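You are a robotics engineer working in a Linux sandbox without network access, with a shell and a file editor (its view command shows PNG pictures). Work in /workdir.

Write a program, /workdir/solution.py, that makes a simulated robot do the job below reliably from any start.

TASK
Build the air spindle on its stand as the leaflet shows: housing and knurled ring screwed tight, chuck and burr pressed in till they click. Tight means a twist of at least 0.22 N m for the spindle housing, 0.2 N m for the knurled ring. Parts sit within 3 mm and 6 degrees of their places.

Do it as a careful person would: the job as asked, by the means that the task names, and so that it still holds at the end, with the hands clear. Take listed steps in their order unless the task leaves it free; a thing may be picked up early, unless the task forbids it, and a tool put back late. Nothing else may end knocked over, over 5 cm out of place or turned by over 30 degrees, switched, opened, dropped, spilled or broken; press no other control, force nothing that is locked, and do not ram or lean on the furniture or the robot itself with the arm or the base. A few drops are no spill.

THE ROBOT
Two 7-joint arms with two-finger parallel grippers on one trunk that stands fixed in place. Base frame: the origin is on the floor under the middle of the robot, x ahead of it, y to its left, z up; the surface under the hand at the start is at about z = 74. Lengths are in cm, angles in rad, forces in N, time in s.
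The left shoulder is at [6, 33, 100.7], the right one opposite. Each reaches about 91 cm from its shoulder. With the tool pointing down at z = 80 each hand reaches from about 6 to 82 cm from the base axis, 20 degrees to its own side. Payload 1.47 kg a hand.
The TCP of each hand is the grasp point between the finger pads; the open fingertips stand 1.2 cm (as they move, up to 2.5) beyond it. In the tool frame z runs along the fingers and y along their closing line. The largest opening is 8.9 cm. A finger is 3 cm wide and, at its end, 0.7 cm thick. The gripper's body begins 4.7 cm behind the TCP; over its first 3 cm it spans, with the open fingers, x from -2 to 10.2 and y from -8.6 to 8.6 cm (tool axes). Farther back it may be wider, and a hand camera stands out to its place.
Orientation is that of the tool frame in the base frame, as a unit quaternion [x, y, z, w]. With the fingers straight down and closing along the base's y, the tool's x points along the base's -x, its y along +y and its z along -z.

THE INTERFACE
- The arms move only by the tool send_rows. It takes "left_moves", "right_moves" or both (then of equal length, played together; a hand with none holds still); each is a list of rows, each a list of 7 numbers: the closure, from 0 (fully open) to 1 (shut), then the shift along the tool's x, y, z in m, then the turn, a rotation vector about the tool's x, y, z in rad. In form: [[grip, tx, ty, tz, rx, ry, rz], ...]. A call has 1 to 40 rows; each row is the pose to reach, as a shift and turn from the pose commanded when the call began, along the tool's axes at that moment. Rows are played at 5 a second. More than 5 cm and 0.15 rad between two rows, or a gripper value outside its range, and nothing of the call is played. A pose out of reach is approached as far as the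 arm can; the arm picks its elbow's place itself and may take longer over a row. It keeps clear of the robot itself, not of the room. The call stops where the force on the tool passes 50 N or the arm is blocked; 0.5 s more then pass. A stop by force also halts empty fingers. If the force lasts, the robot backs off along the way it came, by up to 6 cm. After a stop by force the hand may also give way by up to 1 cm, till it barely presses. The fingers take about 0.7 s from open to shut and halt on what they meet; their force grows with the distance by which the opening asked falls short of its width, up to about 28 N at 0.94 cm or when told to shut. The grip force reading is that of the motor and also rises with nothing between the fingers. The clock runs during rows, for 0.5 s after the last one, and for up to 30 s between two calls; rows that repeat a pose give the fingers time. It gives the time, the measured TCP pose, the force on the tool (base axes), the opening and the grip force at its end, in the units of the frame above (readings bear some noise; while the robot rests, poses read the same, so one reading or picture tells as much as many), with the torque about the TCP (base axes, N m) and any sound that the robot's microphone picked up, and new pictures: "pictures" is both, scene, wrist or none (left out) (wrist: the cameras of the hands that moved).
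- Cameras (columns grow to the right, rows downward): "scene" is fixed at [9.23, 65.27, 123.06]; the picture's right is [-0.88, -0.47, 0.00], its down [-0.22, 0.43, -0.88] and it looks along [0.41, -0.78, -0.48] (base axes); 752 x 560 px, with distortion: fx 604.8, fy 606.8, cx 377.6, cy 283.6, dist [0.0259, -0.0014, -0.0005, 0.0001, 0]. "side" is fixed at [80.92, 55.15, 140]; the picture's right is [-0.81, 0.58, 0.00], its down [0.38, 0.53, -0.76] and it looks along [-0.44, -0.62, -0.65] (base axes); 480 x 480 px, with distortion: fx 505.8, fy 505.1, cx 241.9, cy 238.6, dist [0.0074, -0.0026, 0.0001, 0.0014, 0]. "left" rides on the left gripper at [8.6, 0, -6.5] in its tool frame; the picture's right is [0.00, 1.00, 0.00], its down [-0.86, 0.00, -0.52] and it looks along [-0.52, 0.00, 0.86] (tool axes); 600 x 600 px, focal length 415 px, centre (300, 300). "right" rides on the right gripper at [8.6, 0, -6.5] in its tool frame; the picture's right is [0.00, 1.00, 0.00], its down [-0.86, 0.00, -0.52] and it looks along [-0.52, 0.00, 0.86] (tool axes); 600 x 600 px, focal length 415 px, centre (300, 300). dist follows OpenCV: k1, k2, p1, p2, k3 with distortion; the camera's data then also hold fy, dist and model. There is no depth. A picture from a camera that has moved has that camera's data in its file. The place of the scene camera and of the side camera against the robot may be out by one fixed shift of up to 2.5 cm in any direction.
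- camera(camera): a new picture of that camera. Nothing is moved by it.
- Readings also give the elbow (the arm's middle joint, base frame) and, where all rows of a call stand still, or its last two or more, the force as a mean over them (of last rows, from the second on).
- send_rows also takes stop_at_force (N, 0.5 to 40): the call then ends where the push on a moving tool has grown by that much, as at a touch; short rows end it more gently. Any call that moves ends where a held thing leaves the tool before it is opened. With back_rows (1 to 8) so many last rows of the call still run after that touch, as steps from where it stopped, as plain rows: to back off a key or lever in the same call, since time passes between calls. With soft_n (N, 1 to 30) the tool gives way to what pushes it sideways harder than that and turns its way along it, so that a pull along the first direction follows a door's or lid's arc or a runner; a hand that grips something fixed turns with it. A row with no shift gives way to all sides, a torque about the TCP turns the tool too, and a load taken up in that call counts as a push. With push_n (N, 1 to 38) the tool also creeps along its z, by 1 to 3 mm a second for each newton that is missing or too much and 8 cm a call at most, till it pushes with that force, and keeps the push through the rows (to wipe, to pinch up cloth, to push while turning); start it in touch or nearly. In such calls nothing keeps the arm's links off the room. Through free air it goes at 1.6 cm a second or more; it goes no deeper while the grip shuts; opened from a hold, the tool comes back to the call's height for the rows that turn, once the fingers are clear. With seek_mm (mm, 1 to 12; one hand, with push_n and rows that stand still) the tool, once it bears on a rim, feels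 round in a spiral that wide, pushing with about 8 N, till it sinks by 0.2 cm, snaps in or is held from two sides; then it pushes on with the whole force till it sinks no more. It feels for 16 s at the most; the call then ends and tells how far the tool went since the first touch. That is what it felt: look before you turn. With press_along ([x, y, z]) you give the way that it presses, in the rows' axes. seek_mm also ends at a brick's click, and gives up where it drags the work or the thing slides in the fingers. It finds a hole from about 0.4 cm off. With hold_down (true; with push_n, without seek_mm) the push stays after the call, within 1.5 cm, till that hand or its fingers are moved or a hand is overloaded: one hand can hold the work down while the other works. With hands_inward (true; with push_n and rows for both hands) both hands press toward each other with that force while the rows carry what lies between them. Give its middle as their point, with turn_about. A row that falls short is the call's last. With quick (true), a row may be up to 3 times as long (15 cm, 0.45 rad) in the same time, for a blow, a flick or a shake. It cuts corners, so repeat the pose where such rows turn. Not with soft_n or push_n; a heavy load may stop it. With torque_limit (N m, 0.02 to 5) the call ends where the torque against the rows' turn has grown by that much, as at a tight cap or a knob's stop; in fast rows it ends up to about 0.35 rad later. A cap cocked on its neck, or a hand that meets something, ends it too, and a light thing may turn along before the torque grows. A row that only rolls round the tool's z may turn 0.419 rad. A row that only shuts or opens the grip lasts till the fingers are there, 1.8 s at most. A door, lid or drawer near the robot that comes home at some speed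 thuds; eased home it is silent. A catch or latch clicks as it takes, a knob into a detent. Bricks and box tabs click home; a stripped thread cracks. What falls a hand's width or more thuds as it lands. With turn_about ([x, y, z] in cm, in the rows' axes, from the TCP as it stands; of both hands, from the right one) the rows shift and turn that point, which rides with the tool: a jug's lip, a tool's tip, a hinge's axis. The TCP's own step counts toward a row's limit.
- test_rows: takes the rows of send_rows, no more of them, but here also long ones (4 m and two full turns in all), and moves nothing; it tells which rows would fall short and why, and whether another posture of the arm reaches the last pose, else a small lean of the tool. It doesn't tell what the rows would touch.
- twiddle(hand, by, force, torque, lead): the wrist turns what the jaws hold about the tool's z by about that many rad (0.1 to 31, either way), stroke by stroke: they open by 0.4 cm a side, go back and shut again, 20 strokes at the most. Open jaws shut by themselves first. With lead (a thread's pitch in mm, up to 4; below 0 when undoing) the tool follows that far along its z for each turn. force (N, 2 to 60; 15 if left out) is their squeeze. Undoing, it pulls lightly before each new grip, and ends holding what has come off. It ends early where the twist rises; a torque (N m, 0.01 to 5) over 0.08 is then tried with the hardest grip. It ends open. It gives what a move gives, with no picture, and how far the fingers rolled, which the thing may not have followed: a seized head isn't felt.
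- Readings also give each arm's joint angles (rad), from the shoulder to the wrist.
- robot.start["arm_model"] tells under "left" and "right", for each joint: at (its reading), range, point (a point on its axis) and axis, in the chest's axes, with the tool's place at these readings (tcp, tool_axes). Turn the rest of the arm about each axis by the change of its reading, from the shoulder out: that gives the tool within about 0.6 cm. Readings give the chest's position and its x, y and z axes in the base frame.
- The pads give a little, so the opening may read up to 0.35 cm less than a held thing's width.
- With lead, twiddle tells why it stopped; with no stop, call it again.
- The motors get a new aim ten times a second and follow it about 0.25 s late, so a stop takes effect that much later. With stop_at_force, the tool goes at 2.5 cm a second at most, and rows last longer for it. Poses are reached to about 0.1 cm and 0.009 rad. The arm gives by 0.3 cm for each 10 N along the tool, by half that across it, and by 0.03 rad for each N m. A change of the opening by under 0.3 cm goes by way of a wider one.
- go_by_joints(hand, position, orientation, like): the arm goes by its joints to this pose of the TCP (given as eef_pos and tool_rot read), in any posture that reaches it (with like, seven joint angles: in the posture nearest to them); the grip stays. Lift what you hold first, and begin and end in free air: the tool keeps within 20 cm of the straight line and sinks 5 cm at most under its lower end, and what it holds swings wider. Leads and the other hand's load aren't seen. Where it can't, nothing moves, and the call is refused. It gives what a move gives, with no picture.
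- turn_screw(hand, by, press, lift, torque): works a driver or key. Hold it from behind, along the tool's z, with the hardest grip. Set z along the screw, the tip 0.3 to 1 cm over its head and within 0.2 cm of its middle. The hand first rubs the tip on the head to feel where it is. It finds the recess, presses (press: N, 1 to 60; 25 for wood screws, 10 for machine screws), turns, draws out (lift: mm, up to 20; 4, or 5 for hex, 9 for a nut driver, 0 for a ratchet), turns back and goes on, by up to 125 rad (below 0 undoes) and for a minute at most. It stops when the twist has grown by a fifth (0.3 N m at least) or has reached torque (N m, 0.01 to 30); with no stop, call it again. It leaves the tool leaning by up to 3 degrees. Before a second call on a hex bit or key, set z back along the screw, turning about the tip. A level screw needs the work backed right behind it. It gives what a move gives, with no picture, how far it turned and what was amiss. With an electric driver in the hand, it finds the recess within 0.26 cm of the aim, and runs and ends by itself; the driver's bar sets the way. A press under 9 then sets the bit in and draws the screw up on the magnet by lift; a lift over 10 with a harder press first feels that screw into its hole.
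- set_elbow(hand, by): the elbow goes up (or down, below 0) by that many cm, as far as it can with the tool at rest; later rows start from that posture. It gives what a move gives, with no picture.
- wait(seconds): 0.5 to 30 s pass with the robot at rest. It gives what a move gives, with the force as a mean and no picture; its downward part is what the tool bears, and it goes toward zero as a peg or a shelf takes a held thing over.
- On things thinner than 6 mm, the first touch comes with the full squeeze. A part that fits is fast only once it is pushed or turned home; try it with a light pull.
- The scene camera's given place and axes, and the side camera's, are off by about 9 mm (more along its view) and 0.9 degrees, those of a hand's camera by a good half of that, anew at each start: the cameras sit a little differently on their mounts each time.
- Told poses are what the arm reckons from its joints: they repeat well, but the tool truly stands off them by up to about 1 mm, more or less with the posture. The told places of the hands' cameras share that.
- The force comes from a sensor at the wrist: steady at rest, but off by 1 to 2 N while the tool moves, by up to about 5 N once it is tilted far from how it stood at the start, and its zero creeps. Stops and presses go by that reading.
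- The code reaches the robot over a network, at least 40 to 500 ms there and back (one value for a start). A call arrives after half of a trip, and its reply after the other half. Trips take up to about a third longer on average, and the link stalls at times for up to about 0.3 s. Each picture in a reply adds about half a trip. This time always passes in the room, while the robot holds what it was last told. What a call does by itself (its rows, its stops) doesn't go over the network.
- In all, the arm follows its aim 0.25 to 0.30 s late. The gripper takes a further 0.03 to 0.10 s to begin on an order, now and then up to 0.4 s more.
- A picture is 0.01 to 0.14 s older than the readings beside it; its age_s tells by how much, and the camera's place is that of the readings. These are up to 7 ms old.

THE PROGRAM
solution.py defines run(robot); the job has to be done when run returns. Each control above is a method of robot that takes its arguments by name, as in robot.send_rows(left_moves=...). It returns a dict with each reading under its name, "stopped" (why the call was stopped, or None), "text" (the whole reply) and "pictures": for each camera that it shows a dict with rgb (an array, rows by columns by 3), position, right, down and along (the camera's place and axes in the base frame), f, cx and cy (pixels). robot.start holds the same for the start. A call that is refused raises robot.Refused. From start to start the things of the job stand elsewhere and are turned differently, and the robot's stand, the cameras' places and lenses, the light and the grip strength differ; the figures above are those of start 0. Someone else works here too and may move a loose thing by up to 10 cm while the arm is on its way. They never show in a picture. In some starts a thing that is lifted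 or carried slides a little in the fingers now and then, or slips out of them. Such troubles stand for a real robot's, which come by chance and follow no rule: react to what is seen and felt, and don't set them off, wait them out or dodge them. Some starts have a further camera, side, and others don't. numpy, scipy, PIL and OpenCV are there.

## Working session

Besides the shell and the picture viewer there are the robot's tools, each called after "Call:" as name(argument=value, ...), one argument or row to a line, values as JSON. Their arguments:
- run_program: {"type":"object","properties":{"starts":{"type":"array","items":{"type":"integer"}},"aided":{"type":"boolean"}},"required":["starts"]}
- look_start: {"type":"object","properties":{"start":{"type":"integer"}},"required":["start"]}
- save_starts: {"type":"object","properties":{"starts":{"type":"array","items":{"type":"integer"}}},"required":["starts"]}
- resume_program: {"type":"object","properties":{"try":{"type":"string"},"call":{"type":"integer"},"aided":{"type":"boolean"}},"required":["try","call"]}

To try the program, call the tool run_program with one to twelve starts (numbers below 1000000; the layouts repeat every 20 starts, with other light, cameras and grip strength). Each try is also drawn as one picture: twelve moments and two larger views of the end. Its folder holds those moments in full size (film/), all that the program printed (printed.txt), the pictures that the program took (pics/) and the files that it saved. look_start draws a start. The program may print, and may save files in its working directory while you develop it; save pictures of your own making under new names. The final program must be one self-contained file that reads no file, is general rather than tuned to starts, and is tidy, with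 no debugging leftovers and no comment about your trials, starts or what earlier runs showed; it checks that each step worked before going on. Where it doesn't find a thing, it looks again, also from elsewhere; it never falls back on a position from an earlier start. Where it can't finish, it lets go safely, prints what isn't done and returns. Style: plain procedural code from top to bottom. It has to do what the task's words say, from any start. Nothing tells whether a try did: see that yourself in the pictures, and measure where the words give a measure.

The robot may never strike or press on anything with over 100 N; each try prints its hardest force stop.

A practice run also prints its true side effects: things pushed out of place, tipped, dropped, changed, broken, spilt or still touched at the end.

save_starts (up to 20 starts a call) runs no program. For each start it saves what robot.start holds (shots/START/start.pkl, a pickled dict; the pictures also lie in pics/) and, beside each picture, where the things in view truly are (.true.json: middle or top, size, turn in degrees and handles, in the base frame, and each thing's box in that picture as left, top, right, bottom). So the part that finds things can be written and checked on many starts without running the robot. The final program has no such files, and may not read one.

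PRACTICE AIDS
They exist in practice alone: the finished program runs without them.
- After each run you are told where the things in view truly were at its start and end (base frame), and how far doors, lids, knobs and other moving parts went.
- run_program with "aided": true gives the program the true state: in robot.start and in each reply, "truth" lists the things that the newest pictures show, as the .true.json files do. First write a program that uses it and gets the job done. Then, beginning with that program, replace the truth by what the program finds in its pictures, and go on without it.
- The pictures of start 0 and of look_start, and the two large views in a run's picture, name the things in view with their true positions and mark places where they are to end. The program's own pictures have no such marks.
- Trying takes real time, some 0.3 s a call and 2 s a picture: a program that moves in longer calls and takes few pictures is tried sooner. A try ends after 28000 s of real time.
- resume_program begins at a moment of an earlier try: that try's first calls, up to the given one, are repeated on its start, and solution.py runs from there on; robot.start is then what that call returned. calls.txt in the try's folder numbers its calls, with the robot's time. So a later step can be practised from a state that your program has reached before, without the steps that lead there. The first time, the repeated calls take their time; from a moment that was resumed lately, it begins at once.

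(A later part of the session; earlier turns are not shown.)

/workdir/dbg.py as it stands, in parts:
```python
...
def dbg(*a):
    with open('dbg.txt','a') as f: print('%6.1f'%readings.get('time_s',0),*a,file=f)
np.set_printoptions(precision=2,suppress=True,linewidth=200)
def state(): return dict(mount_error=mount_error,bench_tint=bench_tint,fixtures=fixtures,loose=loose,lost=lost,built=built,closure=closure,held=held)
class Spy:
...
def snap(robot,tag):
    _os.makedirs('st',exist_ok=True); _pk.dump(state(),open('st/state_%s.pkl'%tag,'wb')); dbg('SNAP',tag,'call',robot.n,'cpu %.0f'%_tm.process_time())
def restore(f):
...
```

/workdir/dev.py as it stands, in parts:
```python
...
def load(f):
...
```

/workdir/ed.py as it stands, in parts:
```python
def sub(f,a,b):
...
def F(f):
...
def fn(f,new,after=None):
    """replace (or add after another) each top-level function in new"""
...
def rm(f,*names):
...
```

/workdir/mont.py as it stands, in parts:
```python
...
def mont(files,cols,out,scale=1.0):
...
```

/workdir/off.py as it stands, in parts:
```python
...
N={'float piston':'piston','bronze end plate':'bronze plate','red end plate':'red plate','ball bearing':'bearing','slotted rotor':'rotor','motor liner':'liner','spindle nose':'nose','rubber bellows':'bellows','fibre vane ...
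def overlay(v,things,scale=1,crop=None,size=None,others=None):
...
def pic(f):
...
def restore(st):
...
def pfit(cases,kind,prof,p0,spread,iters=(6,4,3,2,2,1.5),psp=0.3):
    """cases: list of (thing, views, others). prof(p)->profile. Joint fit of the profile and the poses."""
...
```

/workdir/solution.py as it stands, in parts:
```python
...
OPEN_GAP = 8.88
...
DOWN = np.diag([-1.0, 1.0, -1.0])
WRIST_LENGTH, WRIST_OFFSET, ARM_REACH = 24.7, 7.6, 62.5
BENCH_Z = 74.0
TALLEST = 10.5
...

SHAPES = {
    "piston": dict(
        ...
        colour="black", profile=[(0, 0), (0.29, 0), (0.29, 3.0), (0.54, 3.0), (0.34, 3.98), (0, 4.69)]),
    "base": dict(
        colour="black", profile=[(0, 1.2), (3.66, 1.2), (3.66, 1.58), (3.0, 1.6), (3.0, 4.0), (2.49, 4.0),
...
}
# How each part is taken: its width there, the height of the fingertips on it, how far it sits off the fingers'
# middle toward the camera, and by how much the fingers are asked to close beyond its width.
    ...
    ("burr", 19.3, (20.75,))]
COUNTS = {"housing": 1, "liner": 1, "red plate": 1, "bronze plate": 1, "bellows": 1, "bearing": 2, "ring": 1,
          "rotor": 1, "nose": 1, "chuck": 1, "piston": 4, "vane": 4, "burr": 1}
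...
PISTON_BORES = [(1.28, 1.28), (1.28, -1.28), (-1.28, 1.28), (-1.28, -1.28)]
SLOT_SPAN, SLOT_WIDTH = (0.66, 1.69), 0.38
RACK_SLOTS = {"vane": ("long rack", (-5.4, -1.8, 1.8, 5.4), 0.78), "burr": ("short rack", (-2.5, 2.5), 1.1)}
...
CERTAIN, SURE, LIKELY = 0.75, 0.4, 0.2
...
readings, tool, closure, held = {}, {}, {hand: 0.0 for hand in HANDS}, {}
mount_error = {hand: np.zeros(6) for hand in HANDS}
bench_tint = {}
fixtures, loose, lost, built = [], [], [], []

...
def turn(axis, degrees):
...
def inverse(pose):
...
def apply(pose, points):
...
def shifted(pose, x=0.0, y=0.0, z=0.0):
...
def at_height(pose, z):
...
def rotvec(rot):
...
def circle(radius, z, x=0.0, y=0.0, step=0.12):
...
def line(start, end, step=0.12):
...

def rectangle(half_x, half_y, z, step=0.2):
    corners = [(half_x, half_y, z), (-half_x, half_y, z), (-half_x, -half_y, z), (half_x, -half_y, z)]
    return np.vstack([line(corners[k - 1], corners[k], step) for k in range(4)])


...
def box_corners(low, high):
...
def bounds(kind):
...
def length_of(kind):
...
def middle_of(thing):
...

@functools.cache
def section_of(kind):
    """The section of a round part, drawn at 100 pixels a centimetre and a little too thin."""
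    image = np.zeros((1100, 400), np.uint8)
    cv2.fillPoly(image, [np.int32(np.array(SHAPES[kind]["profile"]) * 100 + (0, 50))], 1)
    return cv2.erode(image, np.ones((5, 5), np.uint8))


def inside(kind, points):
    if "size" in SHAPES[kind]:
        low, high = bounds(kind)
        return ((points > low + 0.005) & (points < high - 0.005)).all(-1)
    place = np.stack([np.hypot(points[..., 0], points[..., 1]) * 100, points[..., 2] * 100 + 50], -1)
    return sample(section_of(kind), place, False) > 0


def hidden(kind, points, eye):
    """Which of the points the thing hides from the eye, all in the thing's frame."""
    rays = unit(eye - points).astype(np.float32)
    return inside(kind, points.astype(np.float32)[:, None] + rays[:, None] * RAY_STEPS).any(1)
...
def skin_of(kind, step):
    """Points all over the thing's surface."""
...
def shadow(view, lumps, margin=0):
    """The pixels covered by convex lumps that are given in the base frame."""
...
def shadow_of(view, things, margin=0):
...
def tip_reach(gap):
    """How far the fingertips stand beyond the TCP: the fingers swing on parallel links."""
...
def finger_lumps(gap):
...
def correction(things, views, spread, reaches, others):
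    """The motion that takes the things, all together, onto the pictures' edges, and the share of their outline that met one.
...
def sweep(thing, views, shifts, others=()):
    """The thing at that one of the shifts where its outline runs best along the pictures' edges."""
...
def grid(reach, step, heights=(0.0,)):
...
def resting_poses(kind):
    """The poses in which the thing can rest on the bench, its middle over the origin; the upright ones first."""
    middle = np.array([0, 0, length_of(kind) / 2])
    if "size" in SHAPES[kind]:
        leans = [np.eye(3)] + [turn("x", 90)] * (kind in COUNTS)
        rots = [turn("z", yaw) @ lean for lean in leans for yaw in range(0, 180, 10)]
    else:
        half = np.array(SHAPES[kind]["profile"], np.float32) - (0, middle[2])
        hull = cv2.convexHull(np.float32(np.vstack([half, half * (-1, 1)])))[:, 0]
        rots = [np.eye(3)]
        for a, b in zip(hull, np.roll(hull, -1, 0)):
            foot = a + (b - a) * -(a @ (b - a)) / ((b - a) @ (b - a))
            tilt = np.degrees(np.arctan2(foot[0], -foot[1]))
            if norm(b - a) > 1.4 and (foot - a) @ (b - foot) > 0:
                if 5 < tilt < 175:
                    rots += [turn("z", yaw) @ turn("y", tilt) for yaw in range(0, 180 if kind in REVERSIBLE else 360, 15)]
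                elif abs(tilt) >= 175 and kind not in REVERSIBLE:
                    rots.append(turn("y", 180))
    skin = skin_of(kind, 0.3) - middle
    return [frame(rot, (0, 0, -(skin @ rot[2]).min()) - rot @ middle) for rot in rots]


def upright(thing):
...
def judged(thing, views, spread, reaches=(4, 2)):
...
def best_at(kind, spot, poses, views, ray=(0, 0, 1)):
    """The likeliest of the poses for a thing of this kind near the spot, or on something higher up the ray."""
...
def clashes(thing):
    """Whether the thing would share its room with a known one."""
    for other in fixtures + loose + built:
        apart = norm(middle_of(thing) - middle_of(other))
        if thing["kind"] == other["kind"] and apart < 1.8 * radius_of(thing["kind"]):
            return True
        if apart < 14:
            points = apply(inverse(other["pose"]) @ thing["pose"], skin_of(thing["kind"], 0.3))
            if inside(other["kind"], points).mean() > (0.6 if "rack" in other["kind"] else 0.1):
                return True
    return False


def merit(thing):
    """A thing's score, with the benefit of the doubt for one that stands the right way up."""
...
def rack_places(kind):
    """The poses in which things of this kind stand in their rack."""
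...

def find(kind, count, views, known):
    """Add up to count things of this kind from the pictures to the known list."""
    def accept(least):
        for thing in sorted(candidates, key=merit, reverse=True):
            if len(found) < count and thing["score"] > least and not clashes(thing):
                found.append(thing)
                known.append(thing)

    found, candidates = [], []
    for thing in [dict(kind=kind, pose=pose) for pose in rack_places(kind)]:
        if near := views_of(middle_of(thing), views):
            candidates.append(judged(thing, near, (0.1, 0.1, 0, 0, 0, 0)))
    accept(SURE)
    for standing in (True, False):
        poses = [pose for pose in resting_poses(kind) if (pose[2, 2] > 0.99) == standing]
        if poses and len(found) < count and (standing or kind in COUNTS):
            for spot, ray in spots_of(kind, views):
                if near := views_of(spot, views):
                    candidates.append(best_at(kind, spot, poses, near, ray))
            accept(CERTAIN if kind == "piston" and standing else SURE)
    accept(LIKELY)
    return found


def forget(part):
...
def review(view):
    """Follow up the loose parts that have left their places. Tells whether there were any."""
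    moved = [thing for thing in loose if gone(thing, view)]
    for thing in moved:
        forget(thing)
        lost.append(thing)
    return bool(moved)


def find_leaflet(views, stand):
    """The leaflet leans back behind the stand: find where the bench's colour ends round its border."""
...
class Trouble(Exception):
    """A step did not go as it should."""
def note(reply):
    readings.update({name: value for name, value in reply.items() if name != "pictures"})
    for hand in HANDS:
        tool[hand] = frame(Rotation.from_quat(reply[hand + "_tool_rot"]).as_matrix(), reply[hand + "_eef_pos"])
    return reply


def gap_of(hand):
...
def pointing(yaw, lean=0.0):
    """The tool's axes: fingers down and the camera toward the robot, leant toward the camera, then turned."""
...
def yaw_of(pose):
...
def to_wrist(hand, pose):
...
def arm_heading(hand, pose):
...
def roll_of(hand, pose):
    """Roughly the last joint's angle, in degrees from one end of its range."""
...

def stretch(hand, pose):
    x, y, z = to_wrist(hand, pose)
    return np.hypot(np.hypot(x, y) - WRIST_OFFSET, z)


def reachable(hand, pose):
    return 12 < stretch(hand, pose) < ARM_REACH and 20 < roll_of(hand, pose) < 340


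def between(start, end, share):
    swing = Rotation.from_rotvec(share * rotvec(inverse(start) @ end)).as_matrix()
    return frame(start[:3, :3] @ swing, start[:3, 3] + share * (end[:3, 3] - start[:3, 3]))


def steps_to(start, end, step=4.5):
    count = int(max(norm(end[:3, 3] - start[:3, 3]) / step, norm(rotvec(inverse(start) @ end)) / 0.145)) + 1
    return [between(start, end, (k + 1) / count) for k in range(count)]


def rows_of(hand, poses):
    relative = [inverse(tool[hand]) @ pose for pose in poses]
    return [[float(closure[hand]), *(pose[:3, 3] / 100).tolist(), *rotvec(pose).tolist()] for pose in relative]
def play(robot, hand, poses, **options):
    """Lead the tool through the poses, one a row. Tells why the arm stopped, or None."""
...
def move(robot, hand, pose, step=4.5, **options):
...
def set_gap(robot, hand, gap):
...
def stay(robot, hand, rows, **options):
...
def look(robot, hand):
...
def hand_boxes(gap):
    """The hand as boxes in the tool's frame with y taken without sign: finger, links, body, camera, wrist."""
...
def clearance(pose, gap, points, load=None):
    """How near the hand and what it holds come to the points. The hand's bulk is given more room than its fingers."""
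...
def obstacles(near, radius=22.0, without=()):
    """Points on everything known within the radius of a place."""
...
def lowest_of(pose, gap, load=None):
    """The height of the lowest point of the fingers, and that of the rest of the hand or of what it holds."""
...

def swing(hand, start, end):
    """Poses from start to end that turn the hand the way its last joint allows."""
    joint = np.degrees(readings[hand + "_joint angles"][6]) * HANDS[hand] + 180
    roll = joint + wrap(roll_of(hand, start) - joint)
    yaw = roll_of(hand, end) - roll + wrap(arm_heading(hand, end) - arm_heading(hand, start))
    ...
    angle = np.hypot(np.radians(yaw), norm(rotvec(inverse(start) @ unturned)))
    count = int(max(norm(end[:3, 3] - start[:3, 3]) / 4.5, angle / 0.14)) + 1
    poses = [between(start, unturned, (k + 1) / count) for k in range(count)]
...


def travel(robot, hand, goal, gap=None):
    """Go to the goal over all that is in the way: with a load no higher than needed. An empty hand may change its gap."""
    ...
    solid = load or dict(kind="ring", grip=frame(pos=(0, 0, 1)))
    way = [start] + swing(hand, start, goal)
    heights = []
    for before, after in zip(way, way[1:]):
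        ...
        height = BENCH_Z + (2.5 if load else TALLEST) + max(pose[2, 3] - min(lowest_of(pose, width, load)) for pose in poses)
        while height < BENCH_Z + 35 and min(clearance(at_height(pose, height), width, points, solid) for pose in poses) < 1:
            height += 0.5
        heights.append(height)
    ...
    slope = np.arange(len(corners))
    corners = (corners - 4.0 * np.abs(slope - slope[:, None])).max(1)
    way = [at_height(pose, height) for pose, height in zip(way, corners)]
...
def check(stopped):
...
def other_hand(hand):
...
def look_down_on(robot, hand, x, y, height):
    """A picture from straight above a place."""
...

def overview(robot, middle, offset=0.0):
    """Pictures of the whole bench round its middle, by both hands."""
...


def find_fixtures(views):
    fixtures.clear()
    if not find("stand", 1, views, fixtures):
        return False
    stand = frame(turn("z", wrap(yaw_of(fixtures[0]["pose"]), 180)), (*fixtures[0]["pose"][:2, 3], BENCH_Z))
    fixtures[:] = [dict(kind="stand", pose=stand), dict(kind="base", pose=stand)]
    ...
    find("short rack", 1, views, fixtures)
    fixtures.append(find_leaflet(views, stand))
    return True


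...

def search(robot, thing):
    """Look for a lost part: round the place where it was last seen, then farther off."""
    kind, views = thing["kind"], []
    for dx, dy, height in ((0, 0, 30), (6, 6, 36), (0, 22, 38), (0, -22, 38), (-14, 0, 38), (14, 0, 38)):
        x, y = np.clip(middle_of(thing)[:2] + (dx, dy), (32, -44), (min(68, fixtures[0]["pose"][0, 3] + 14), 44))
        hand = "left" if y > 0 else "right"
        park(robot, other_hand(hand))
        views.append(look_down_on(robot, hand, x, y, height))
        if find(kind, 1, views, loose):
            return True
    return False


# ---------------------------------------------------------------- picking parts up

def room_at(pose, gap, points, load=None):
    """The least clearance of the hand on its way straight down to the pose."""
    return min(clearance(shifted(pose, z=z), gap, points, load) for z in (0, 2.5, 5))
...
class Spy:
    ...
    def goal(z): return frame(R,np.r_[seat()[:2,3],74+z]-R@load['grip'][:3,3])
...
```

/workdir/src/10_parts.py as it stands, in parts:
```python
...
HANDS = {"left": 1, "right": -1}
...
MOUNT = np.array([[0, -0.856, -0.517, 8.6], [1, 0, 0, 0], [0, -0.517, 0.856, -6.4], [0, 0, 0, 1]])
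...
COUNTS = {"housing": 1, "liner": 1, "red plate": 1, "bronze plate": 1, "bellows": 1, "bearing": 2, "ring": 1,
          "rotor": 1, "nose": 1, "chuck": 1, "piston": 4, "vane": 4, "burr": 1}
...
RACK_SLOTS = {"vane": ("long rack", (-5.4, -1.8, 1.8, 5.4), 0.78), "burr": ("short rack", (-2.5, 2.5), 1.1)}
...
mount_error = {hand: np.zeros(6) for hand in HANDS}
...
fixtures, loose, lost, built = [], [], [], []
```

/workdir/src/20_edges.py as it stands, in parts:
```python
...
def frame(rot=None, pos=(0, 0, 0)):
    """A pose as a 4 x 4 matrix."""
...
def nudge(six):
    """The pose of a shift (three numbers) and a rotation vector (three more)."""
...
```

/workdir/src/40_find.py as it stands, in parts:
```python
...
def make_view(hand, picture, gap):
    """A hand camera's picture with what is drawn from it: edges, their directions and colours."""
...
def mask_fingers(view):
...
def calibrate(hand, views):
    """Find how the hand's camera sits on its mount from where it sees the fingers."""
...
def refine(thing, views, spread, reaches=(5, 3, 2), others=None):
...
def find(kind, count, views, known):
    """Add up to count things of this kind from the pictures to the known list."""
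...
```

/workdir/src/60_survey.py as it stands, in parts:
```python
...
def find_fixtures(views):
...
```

View /workdir/v/a.png

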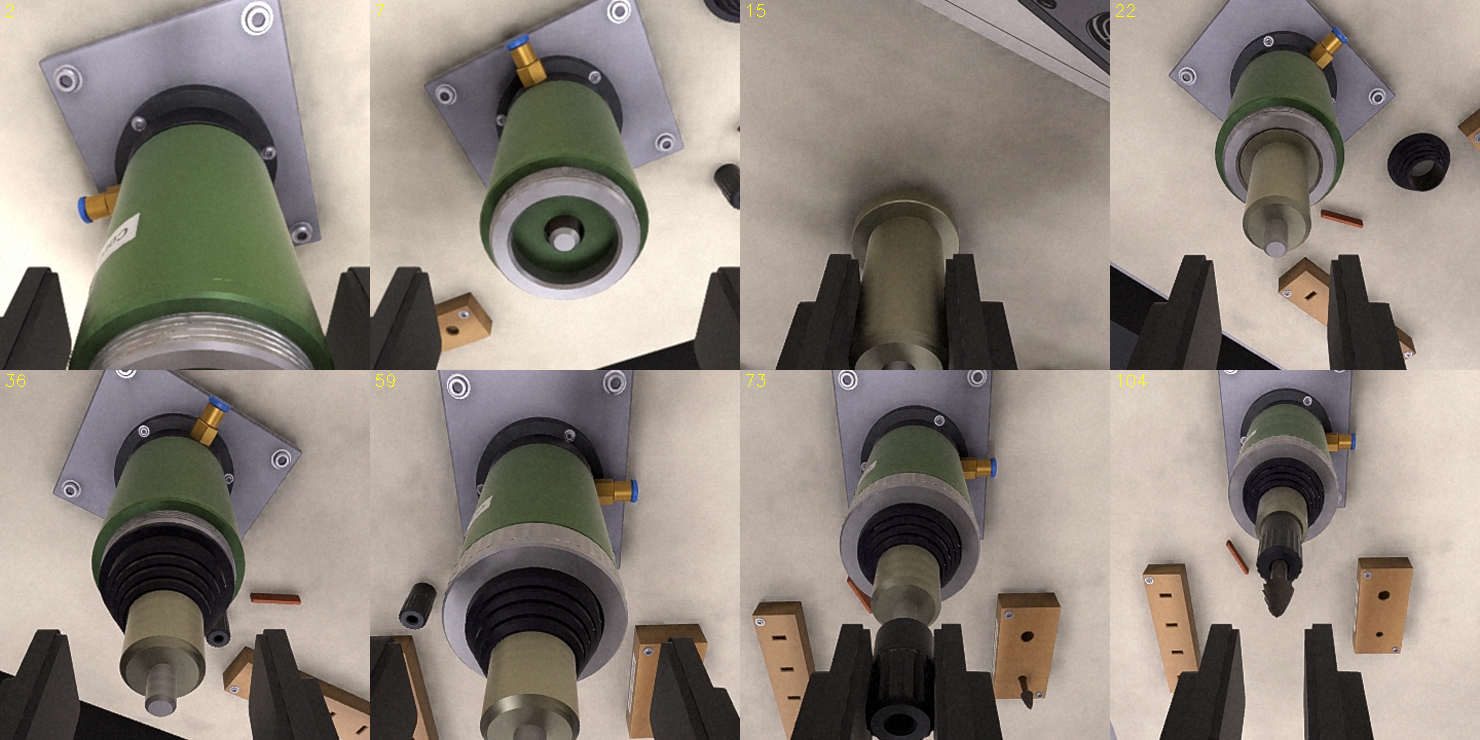

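```bash
cd /workdir
cat > t18.py <<'EOF'
from off import *
import off,re,copy
_cam=camera_of
off.camera_of=lambda v: v['tool']@MOUNT@nudge(v['me']) if 'me' in v else _cam(v)
C={}
T,st,L=pickle.load(open(f'runs/005_start0/log.pkl','rb'))
V=[make_view(h,p,g) for tag,h,g,p in L]
for h in HANDS: calibrate(h,[v for v,l in zip(V,L) if v['hand']==h and l[0] in('start','survey')])
for v in V: mask_fingers(v); v['me']=mount_error[v['hand']].copy()
find_fixtures([v for v,l in zip(V,L) if l[0]=='survey']); FX=copy.deepcopy(fixtures)
for tag in dict.fromkeys(l[0] for l in L):
    k=N.get(tag,tag)
    if k in COUNTS and k not in('rotor',):
        R=[v for v,l in zip(V,L) if l[0]==tag]; loose.clear(); C[k]=[(find(k,1,R,loose)[0],R,FX if k in RACK_SLOTS else [])]
del V
for d in ('008_start7','008_start25','011_start25','008_start12'):
    txt=open(f'runs/{d}/dbg.txt').read()
    for n,k,xyz in re.findall(r'#(\d+) pic\n *[\d.]+ PICK (.*?) (?:left|right) seen \[(.*?)\]',txt):
        if len(C.get(k,[]))>3: continue
        R=[]
        for i in (int(n)-2,int(n),int(n)+3)[:2 if k in RACK_SLOTS else 3]:
            h,g,p,s,tr=pic(f'runs/{d}/st/{i}.pkl'); restore(s); v=make_view(h,p,g); v['me']=mount_error[h].copy(); R.append(v)
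        C.setdefault(k,[]).append((dict(kind=k,pose=frame(pos=list(map(float,xyz.split())))),R,copy.deepcopy(fixtures) if k in RACK_SLOTS else []))
P={
'piston':(lambda p:[(0,.03),(p[0],.03),(p[0],p[1]),(p[0],p[2]),(p[0],p[3]),(0,p[3])],[.445,.9,1.1,1.97]),
'bronze plate':(lambda p:[(0,0.03),(1.05,0.03),(1.05,p[0]),(p[1],p[0]),(p[1],p[2]),(p[3],p[2]),(p[3],p[4]),(p[5],p[4]),(p[6],p[7]),(p[6],p[8]),(0,p[8])],[1.6,2.48,2.4,2.03,2.7,1.43,1.33,2.6,1.95]),
'bearing':(lambda p:[(p[0],.03),(p[1],.01),(p[2],.01),(p[3],.05),(p[3],p[4]-.04),(p[2],p[4]),(p[1],p[4]),(p[0],p[4]-.02)],[.55,.75,1.09,1.28,.79]),
'liner':(lambda p:[(p[0],.3),(p[1],.3),(p[1],.02),(p[2],.04),(p[2],p[3]),(p[1],p[4]),(p[1],p[5]),(p[0],p[5])],[1.88,2.15,2.48,4.56,4.58,4.3]),
'red plate':(lambda p:[(p[0],0),(2.05,0),(2.05,p[1]),(p[2],p[1]),(p[2],p[3]),(p[4],p[3]),(p[5],p[6]),(p[5],p[7]),(p[0],p[7])],[.6,.3,2.48,1.08,1.42,1.33,.98,.6]),
'housing':(lambda p:[(2.6,0),(p[0],.05),(p[0],p[1]),(p[2],p[3]),(p[4],p[3]),(p[4],p[5]),(p[6],p[7]),(p[6],p[8]),(p[9],p[8]),(p[9],8.5),(2.6,8.5)],[2.98,8.65,2.82,8.9,2.55,9.75,1.83,9.75,9.0,.72]),
'nose':(lambda p:[(0,.03),(p[0],.03),(p[0],p[1]),(p[2],p[1]),(p[2],p[3]),(p[4],p[5]),(p[6],p[5]),(p[6],p[7]),(0,p[7])],[1.75,.7,1.2,5.25,1.01,5.5,.4,6.65]),
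'bellows':(lambda p:[(1.9,0),(p[0],0),(p[0],p[1]),(p[2],p[1]),(p[3],p[4]),(p[5],p[6])],[2.44,.26,2.18,1.4,2.34,1.27,2.39]),
'ring':(lambda p:[(p[0],.02),(p[1],.05),(p[1],p[2]),(p[3],p[4]),(p[3],p[5]),(p[0],p[5])],[2.6,2.94,1.33,2.17,1.35,1.05]),
'chuck':(lambda p:[(.45,.02),(p[0],.03),(p[1],p[2]),(p[3],p[4]),(p[3],1.5),(.45,1.5)],[.87,.89,3.0,.36,3.0]),
'burr':(lambda p:[(0,0),(p[0],0),(p[0],p[1]),(p[2],p[1]),(p[3],p[4]),(0,p[5])],[.29,3,.54,.34,3.98,4.69]),
'rotor':(lambda p:[(0,0),(.4,0),(.49,.1),(.49,p[0]),(p[1],p[0]),(p[1],p[2]),(p[3],p[2]),(p[3],p[4]),(p[5],p[6]),(0,p[6])],[.78,1.69,4.66,.49,7.2,.4,7.3]),
}
ims=[]
for k,(prof,p0) in P.items():
    ts=pfit(C[k],k,prof,p0,[.5,.5,.02,0,0,0],iters=(5,4,3,2,2,1.5),psp=0.08)
    ims.append(overlay(C[k][-1][1][1],[ts[-1]],crop=4,size=300,others=C[k][-1][2]))
for c in C['vane'][:3]:
    t=refine(c[0],c[1][1:2],(.3,.3,0,0,0,0),others=c[2]); print(t['pose'][:3,3]); ims.append(overlay(c[1][1],[t],crop=4,size=300,others=c[2]))
mont(ims,5,'v/a.png')
EOF
rm v/a.png; python3 t18.py
```

```text
piston [0.444, 0.904, 1.079, 1.923] sd [0.003, 0.017, 0.016, 0.017]
bronze plate [1.643, 2.453, 2.452, 2.031, 2.76, 1.424, 1.341, 2.633, 1.931] sd [0.015, 0.003, 0.012, 0.003, 0.011, 0.003, 0.003, 0.012, 0.016]
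bearing [0.573, 0.746, 1.088, 1.253, 0.872] sd [0.003, 0.003, 0.002, 0.003, 0.008]
liner [1.865, 2.149, 2.479, 4.55, 4.616, 4.362] sd [0.004, 0.003, 0.003, 0.009, 0.008, 0.009]
red plate [0.576, 0.336, 2.484, 1.045, 1.429, 1.334, 0.996, 0.602] sd [0.004, 0.016, 0.003, 0.013, 0.004, 0.003, 0.014, 0.014]
housing [2.942, 8.9, 2.909, 9.033, 2.518, 9.701, 1.91, 9.795, 8.965, 0.697] sd [0.003, 0.012, 0.004, 0.011, 0.003, 0.01, 0.002, 0.01, 0.011, 0.003]
nose [1.738, 0.82, 1.199, 5.274, 1.016, 5.515, 0.407, 6.6] sd [0.005, 0.02, 0.003, 0.017, 0.004, 0.015, 0.004, 0.017]
bellows [2.493, 0.01, 2.222, 1.317, 2.378, 1.308, 2.387] sd [0.003, 0.014, 0.01, 0.006, 0.012, 0.006, 0.012]
ring [2.607, 2.919, 1.3, 2.177, 1.408, 1.408] sd [0.012, 0.004, 0.016, 0.003, 0.013, 0.013]
chuck [0.86, 0.896, 3.003, 0.311, 3.071] sd [0.006, 0.004, 0.016, 0.009, 0.02]
burr [0.291, 3.04, 0.553, 0.322, 4.024, 4.694] sd [0.008, 0.034, 0.007, 0.013, 0.04, 0.039]
rotor [0.903, 1.693, 4.681, 0.499, 7.209, 0.351, 7.359] sd [0.024, 0.003, 0.017, 0.002, 0.013, 0.004, 0.013]
[ 33.36 -24.06  74.78]
[ 38.49 -31.34  74.78]
[ 38.44 -24.14  74.78]
```

View /workdir/v/a.png

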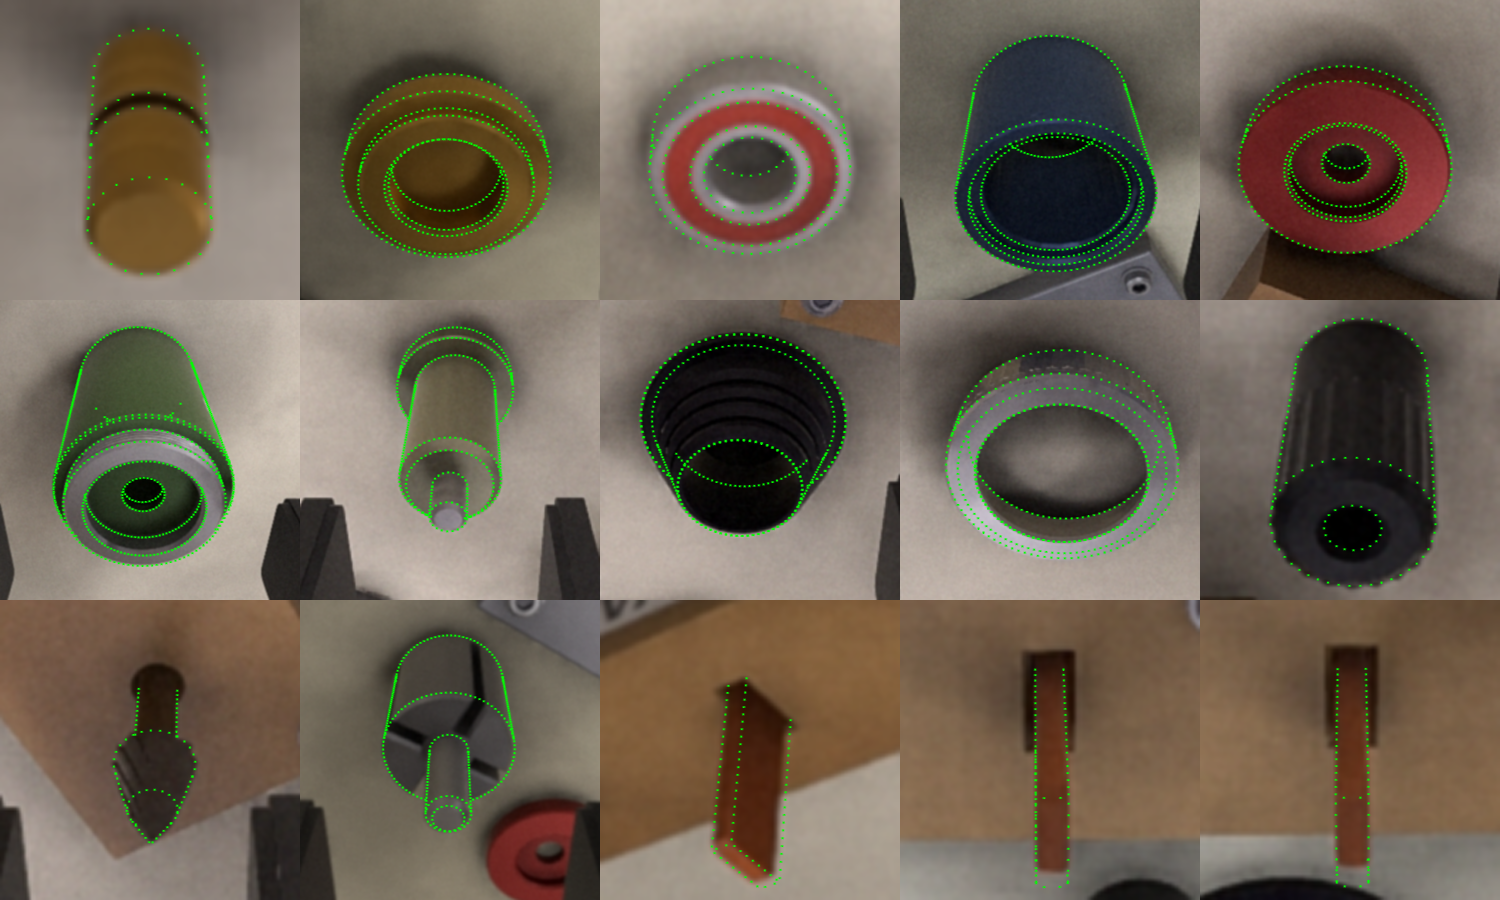

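```bash
cd /workdir; python3 - <<'EOF'
from ed import *
s=open(F('10')).read()
a=s.index('SHAPES = {'); b=s.index('    "base": dict(')
s=s[:a]+'''ROTOR = [(0, 0), (0.38, 0), (0.495, 0.12), (0.495, 0.8), (1.69, 0.8), (1.69, 4.67), (0.495, 4.67), (0.495, 7.2),
         (0.36, 7.33), (0, 7.33)]
SHAPES = {
    "piston": dict(
        colour="brass", filled=0.45,
        profile=[(0, 0.03), (0.445, 0.03), (0.445, 0.9), (0.445, 1.08), (0.445, 1.94), (0, 1.94)]),
    "bronze plate": dict(
        colour="brass", profile=[(0, 0.03), (1.05, 0.03), (1.05, 1.63), (2.47, 1.63), (2.47, 2.41), (2.03, 2.42),
                                 (2.03, 2.73), (1.43, 2.73), (1.34, 2.62), (1.34, 1.92), (0, 1.92)]),
    "bearing": dict(
        colour="red", filled=0.2, profile=[(0.57, 0.03), (0.75, 0.01), (1.09, 0.01), (1.27, 0.05), (1.27, 0.79),
                                           (1.09, 0.83), (0.75, 0.83), (0.57, 0.81)]),
    "rotor": dict(colour="steel", profile=ROTOR),
    "slots": dict(colour="steel", profile=ROTOR),
    "liner": dict(
        colour="blue", profile=[(1.87, 0.27), (2.15, 0.27), (2.15, 0.01), (2.48, 0.04), (2.48, 4.56), (2.15, 4.6),
                                (2.15, 4.34), (1.87, 4.34)]),
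    "vane": dict(colour="fibre", size=(0.98, 0.3, 3.76)),
    "red plate": dict(
        colour="red", profile=[(0.58, 0), (2.05, 0), (2.05, 0.32), (2.48, 0.32), (2.48, 1.06), (1.43, 1.08),
                               (1.33, 0.99), (1.33, 0.6), (0.58, 0.6)]),
    "housing": dict(
        colour="green", profile=[(2.6, 0), (2.96, 0.04), (2.96, 8.9), (2.86, 9.0), (2.52, 9.0), (2.52, 9.74),
                                 (1.9, 9.78), (1.9, 8.98), (0.7, 8.98), (0.7, 8.5), (2.6, 8.5)]),
    "nose": dict(
        colour="olive", profile=[(0, 0.03), (1.74, 0.03), (1.74, 0.8), (1.2, 0.8), (1.2, 5.3), (1.02, 5.54),
                                 (0.4, 5.54), (0.4, 6.63), (0, 6.63)]),
    "bellows": dict(
        colour="black", profile=[(1.9, 0), (2.46, 0), (2.46, 0.16), (2.2, 0.16), (1.36, 2.38), (1.28, 2.38)]),
    "ring": dict(
        colour="steel", profile=[(2.6, 0.02), (2.92, 0.05), (2.92, 1.34), (2.18, 1.38), (2.18, 1.15), (2.6, 1.15)]),
    "chuck": dict(
        colour="black", profile=[(0.45, 0.02), (0.87, 0.03), (0.89, 3.03), (0.36, 3.06), (0.36, 1.5), (0.45, 1.5)]),
    "burr": dict(
        colour="black", profile=[(0, 0), (0.29, 0), (0.29, 3.04), (0.55, 3.04), (0.33, 4.02), (0, 4.69)]),
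'''+s[b:]
a=s.index('# How each part is taken'); b=s.index('COUNTS = ')
s=s[:a]+'''# How a standing part is taken: its width there, the height of the fingertips on it, and how far it sits off the
# fingers' middle toward the camera. A vane sits at their edge, so that they pass the rotor's shaft.
GRIPS = {
    "piston": (0.9, 1.15, 0), "bronze plate": (5.0, 1.2, 0), "bearing": (2.6, 0.3, 0), "rotor": (3.4, 3.0, 0),
    "liner": (5.0, 2.8, 0), "vane": (0.3, 2.5, 1.05), "red plate": (5.0, 0.4, 0), "housing": (6.0, 5.6, 0),
    "nose": (2.4, 2.8, 0), "bellows": (4.2, 0.35, 0), "ring": (5.9, 0.3, 0), "chuck": (1.8, 1.5, 0),
    "burr": (1.1, 2.3, 0),
}
# How a fallen part is taken to be passed to the other hand: its width there, and how far from its foot the
# fingers may reach.
FOOT_GRIPS = {
    "piston": (0.9, 0.9), "bronze plate": (5.0, 2.45), "bearing": (2.6, 0.6), "rotor": (3.4, 2.7), "liner": (5.0, 2.5),
    "vane": (1.0, 2.2), "red plate": (5.0, 0.9), "housing": (6.0, 4.8), "nose": (3.5, 2.4), "bellows": (4.9, 1.0),
    "ring": (5.9, 1.1), "chuck": (1.8, 1.2), "burr": (0.6, 2.0),
}
# The leaflet's steps: the part, the height of its foot above the bench when it is home, that at which it comes
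# to rest before it is screwed, and that of a face which stops the fingertips, so that it slides home by itself.
STEPS = [("piston", 4.0, 4.0, 5.0)] * 4 + [
    ("bronze plate", 4.38, 4.38, 0), ("bearing", 6.3, 6.3, 7.08), ("rotor", 6.35, 6.35, 0), ("liner", 6.78, 6.78, 0),
] + [("vane", 7.22, 7.22, 11.4)] * 4 + [
    ("red plate", 11.08, 11.08, 0), ("bearing", 11.68, 11.68, 12.18), ("housing", 4.03, 4.7, 0),
    ("nose", 13.04, 13.04, 0), ("bellows", 13.8, 13.8, 0), ("ring", 13.03, 13.49, 0), ("chuck", 18.62, 18.62, 0),
    ("burr", 20.26, 20.26, 0)]
SCREWED, CLICKED = ("housing", "ring"), ("chuck", "burr")
THREAD_PITCH_MM, TIGHT = 1.5, 0.3
'''+s[b:]
s=s.replace('SLOT_SPAN, SLOT_WIDTH = (0.66, 1.69), 0.38','VANE_CIRCLE = 1.28')
s=s.replace('fixtures, loose, lost, built = [], [], [], []','fixtures, loose, lost, mistaken, built = [], [], [], [], []').replace('24.7, 7.6, 62.5','24.7, 7.6, 63.2')
open(F('10'),'w').write(s)
sub('/workdir/dbg.py','lost=lost,','lost=lost,mistaken=mistaken,')
fn('30','''
@functools.cache
def rims_of(kind, step):
    """The edges of a thing that are the same from all sides."""
    shape = SHAPES[kind]
    if "size" in shape:
        corners = box_corners(*bounds(kind))
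        rounded = corners - (kind == "vane") * np.sign(corners - corners.mean(0)) * (0.05, 0, 0.05)
        rims = [line(*(rounded if a ^ b == 2 else corners)[[a, b]], step / 3 if kind == "vane" and a ^ b == 2 else step)
                for a in range(8) for b in range(a) if a ^ b in (1, 2, 4)]
    else:
        rims = [circle(radius, z, step=step) for radius, z in shape["profile"] if radius > 0]
    if kind == "base":
        rims += [circle(0.473, 4.9, x, y, step) for x, y in PISTON_BORES]
    if kind == "slots":
        slot = np.array([(1.67, 0.2, 4.67), (0.67, 0.2, 4.67), (0.67, -0.2, 4.67), (1.67, -0.2, 4.67)])
        rims += [line(*slot[k:k + 2] @ turn("z", yaw), 0.04) for k in range(3) for yaw in range(0, 360, 90)]
    return np.vstack(rims)
''')
rm('20','rectangle')
sub('40','''leans = [np.eye(3)] + [turn("x", 90)] * (kind in COUNTS)''','''leans = [np.eye(3)] + [turn("x", 90), turn("y", 90)] * (kind in COUNTS)''')
sub('40','''    for other in fixtures + loose + built:
        apart = norm(middle_of(thing) - middle_of(other))
''','''    if any(thing["kind"] == other["kind"] and norm(middle_of(thing) - middle_of(other)) < 1 for other in mistaken):
        return thing["score"] < CERTAIN
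    for other in fixtures + loose + built:
        apart = norm(middle_of(thing) - middle_of(other))
''')
sub('40','"""Whether the thing would share its room with a known one."""','"""Whether the thing would share its room with a known one, or lies where a closer look has shown none."""')
sub('40','def find(kind, count, views, known):','def find(kind, count, views, known, least=LIKELY):')
sub('40','''    def accept(least):''','''    def accept(score):''')
sub('40','''thing["score"] > least and''','''thing["score"] > score and''')
sub('40','accept(LIKELY)','accept(least)')
fn('40','''
def with_slots(rotor, view, others):
    """The rotor turned about its axis so that its x runs along one of the slots in the picture."""
    turned = [dict(kind="slots", pose=rotor["pose"] @ frame(turn("z", yaw))) for yaw in range(-45, 45, 3)]
    best = max((sweep(thing, [view], grid(0.1, 0.1), others) for thing in turned), key=lambda thing: thing["score"])
    return dict(refine(best, [view], (0.1, 0.1, 0, 0, 0, 0.1), (4, 3, 2, 2), others), kind="rotor")
''',after='review')
fn('50','''
def stretch(hand, pose):
    """How far the wrist's middle joint is from the shoulder."""
    x, y, z = to_wrist(hand, pose) @ pose[:3, :3]
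    return np.hypot(np.hypot(x, y) - WRIST_OFFSET, z)


def reachable(hand, pose):
    """Whether the arm gets there with its camera clear of the trunk and of the other hand's resting place."""
    x, y, _ = apply(pose, MOUNT[:3, 3])
    return (14 < stretch(hand, pose) < ARM_REACH and 20 < roll_of(hand, pose) < 340
            and (x > 19 or abs(y) > 28) and HANDS[hand] * pose[1, 3] > -28)


def park(robot, hand):
    """Take the hand to its own side, out of the other's way."""
    side = HANDS[hand]
    if norm(tool[hand][:3, 3] - (32, 52 * side, 98)) > 2:
        roll = np.clip(roll_of(hand, tool[hand]), 60, 300)
        travel(robot, hand, frame(pointing(roll + 36 * side), (32, 52 * side, 98)))
''')
fn('50','''
def feel(robot, hand, poses, force):
    """Lead the tool slowly through the poses till it meets something. Tells whether it did."""
    stopped = play(robot, hand, poses, stop_at_force=force)
    if stopped and "as much as was asked" not in stopped:
        raise Trouble(stopped)
    return bool(stopped)
''',after='move')
sub('50','''    way = [start] + swing(hand, start, goal)
''','''    way = [start] + swing(hand, start, goal, 3.3 if load else 4.5)
''')
sub('50','def swing(hand, start, end):','def swing(hand, start, end, step):')
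sub('50','start[:3, 3]) / 4.5, angle / 0.14)','start[:3, 3]) / step, angle / 0.14)')
sub('50','''        while height < BENCH_Z + 35 and min(clearance(at_height(pose, height), width, points, solid) for pose in poses) < 1:
''','''        height = max(height, min(start[2, 3], goal[2, 3]) if load else min(before[2, 3], after[2, 3]))
        while height < BENCH_Z + 35 and min(clearance(at_height(pose, height), width, points, solid) for pose in poses) < 1.3:
''')
sub('50','(corners - 4.0 * np.abs','(corners - 3.3 * np.abs')
fn('60','''
def search(robot, thing):
    """Look for a lost part: round the place where it was last seen, then over the whole bench."""
    kind, last, stand = thing["kind"], middle_of(thing)[:2], fixtures[0]["pose"][:2, 3]
    places = sorted((stand + (x, y) for x in (-11, 11) for y in (-32, -11, 11, 32)), key=lambda place: norm(place - last))
    views = []
    for number, place in enumerate([last - 3, last + 5] + places):
        x, y = np.clip(place, (32, -44), (min(68, stand[0] + 14), 44))
        hand = "left" if (y if number > 1 else last[1]) > 0 else "right"
        park(robot, other_hand(hand))
        views.append(look_down_on(robot, hand, x, y, max(38 if number > 1 else 31, top_of_work() - BENCH_Z + 17)))
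        if number and find(kind, 1, views, loose, SURE if number <= len(places) else LIKELY):
            dbg("FOUND", kind, middle_of(loose[-1]), "up %.2f score %.2f" % (loose[-1]["pose"][2, 2], loose[-1]["score"]))
            return
    mistaken.clear()
    raise Trouble(f"the {kind} is nowhere to be seen")
''')
fn('60','''
def survey(robot, offset):
    """Calibrate the cameras and find the fixtures and all parts."""
    first = [make_view(hand, robot.start["pictures"][hand], robot.start[hand + "_finger_gap"]) for hand in HANDS]
    for view in first:
        calibrate(view["hand"], [view])
    fixtures.clear()
    stands = find("stand", 1, first, [])
    views = overview(robot, stands[0]["pose"][:2, 3] if stands else (52, 0), offset)
    for hand in HANDS:
        own = [view for view in first + views if view["hand"] == hand]
        if not calibrate(hand, own):
            raise Trouble(f"the {hand} camera does not show its fingers clearly")
        bench_tint[hand] = np.median([view["bench"] for view in own], axis=0)
    find_fixtures(views)
    for kind, count in COUNTS.items():
        missing = count - len(find(kind, count, views + first, loose))
        lost.extend(dict(kind=kind, pose=fixtures[0]["pose"]) for _ in range(missing))
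    dbg("SURVEY", len(fixtures), len(loose), [t["kind"] for t in loose if not upright(t)], [t["kind"] for t in lost])
''')
sub('60','''    fixtures.clear()
    if not find("stand", 1, views, fixtures):
        return False
''','''    if not find("stand", 1, views, fixtures):
        raise Trouble("the stand is nowhere to be seen")
''')
sub('60','''    fixtures.append(find_leaflet(views, stand))
    return True
''','''    fixtures.append(find_leaflet(views, stand))
''')
sub('60','def overview(robot, middle, offset=0.0):','def overview(robot, middle, offset):')
EOF
cat > src/70_pick.py <<'EOF'
# ---------------------------------------------------------------- picking parts up
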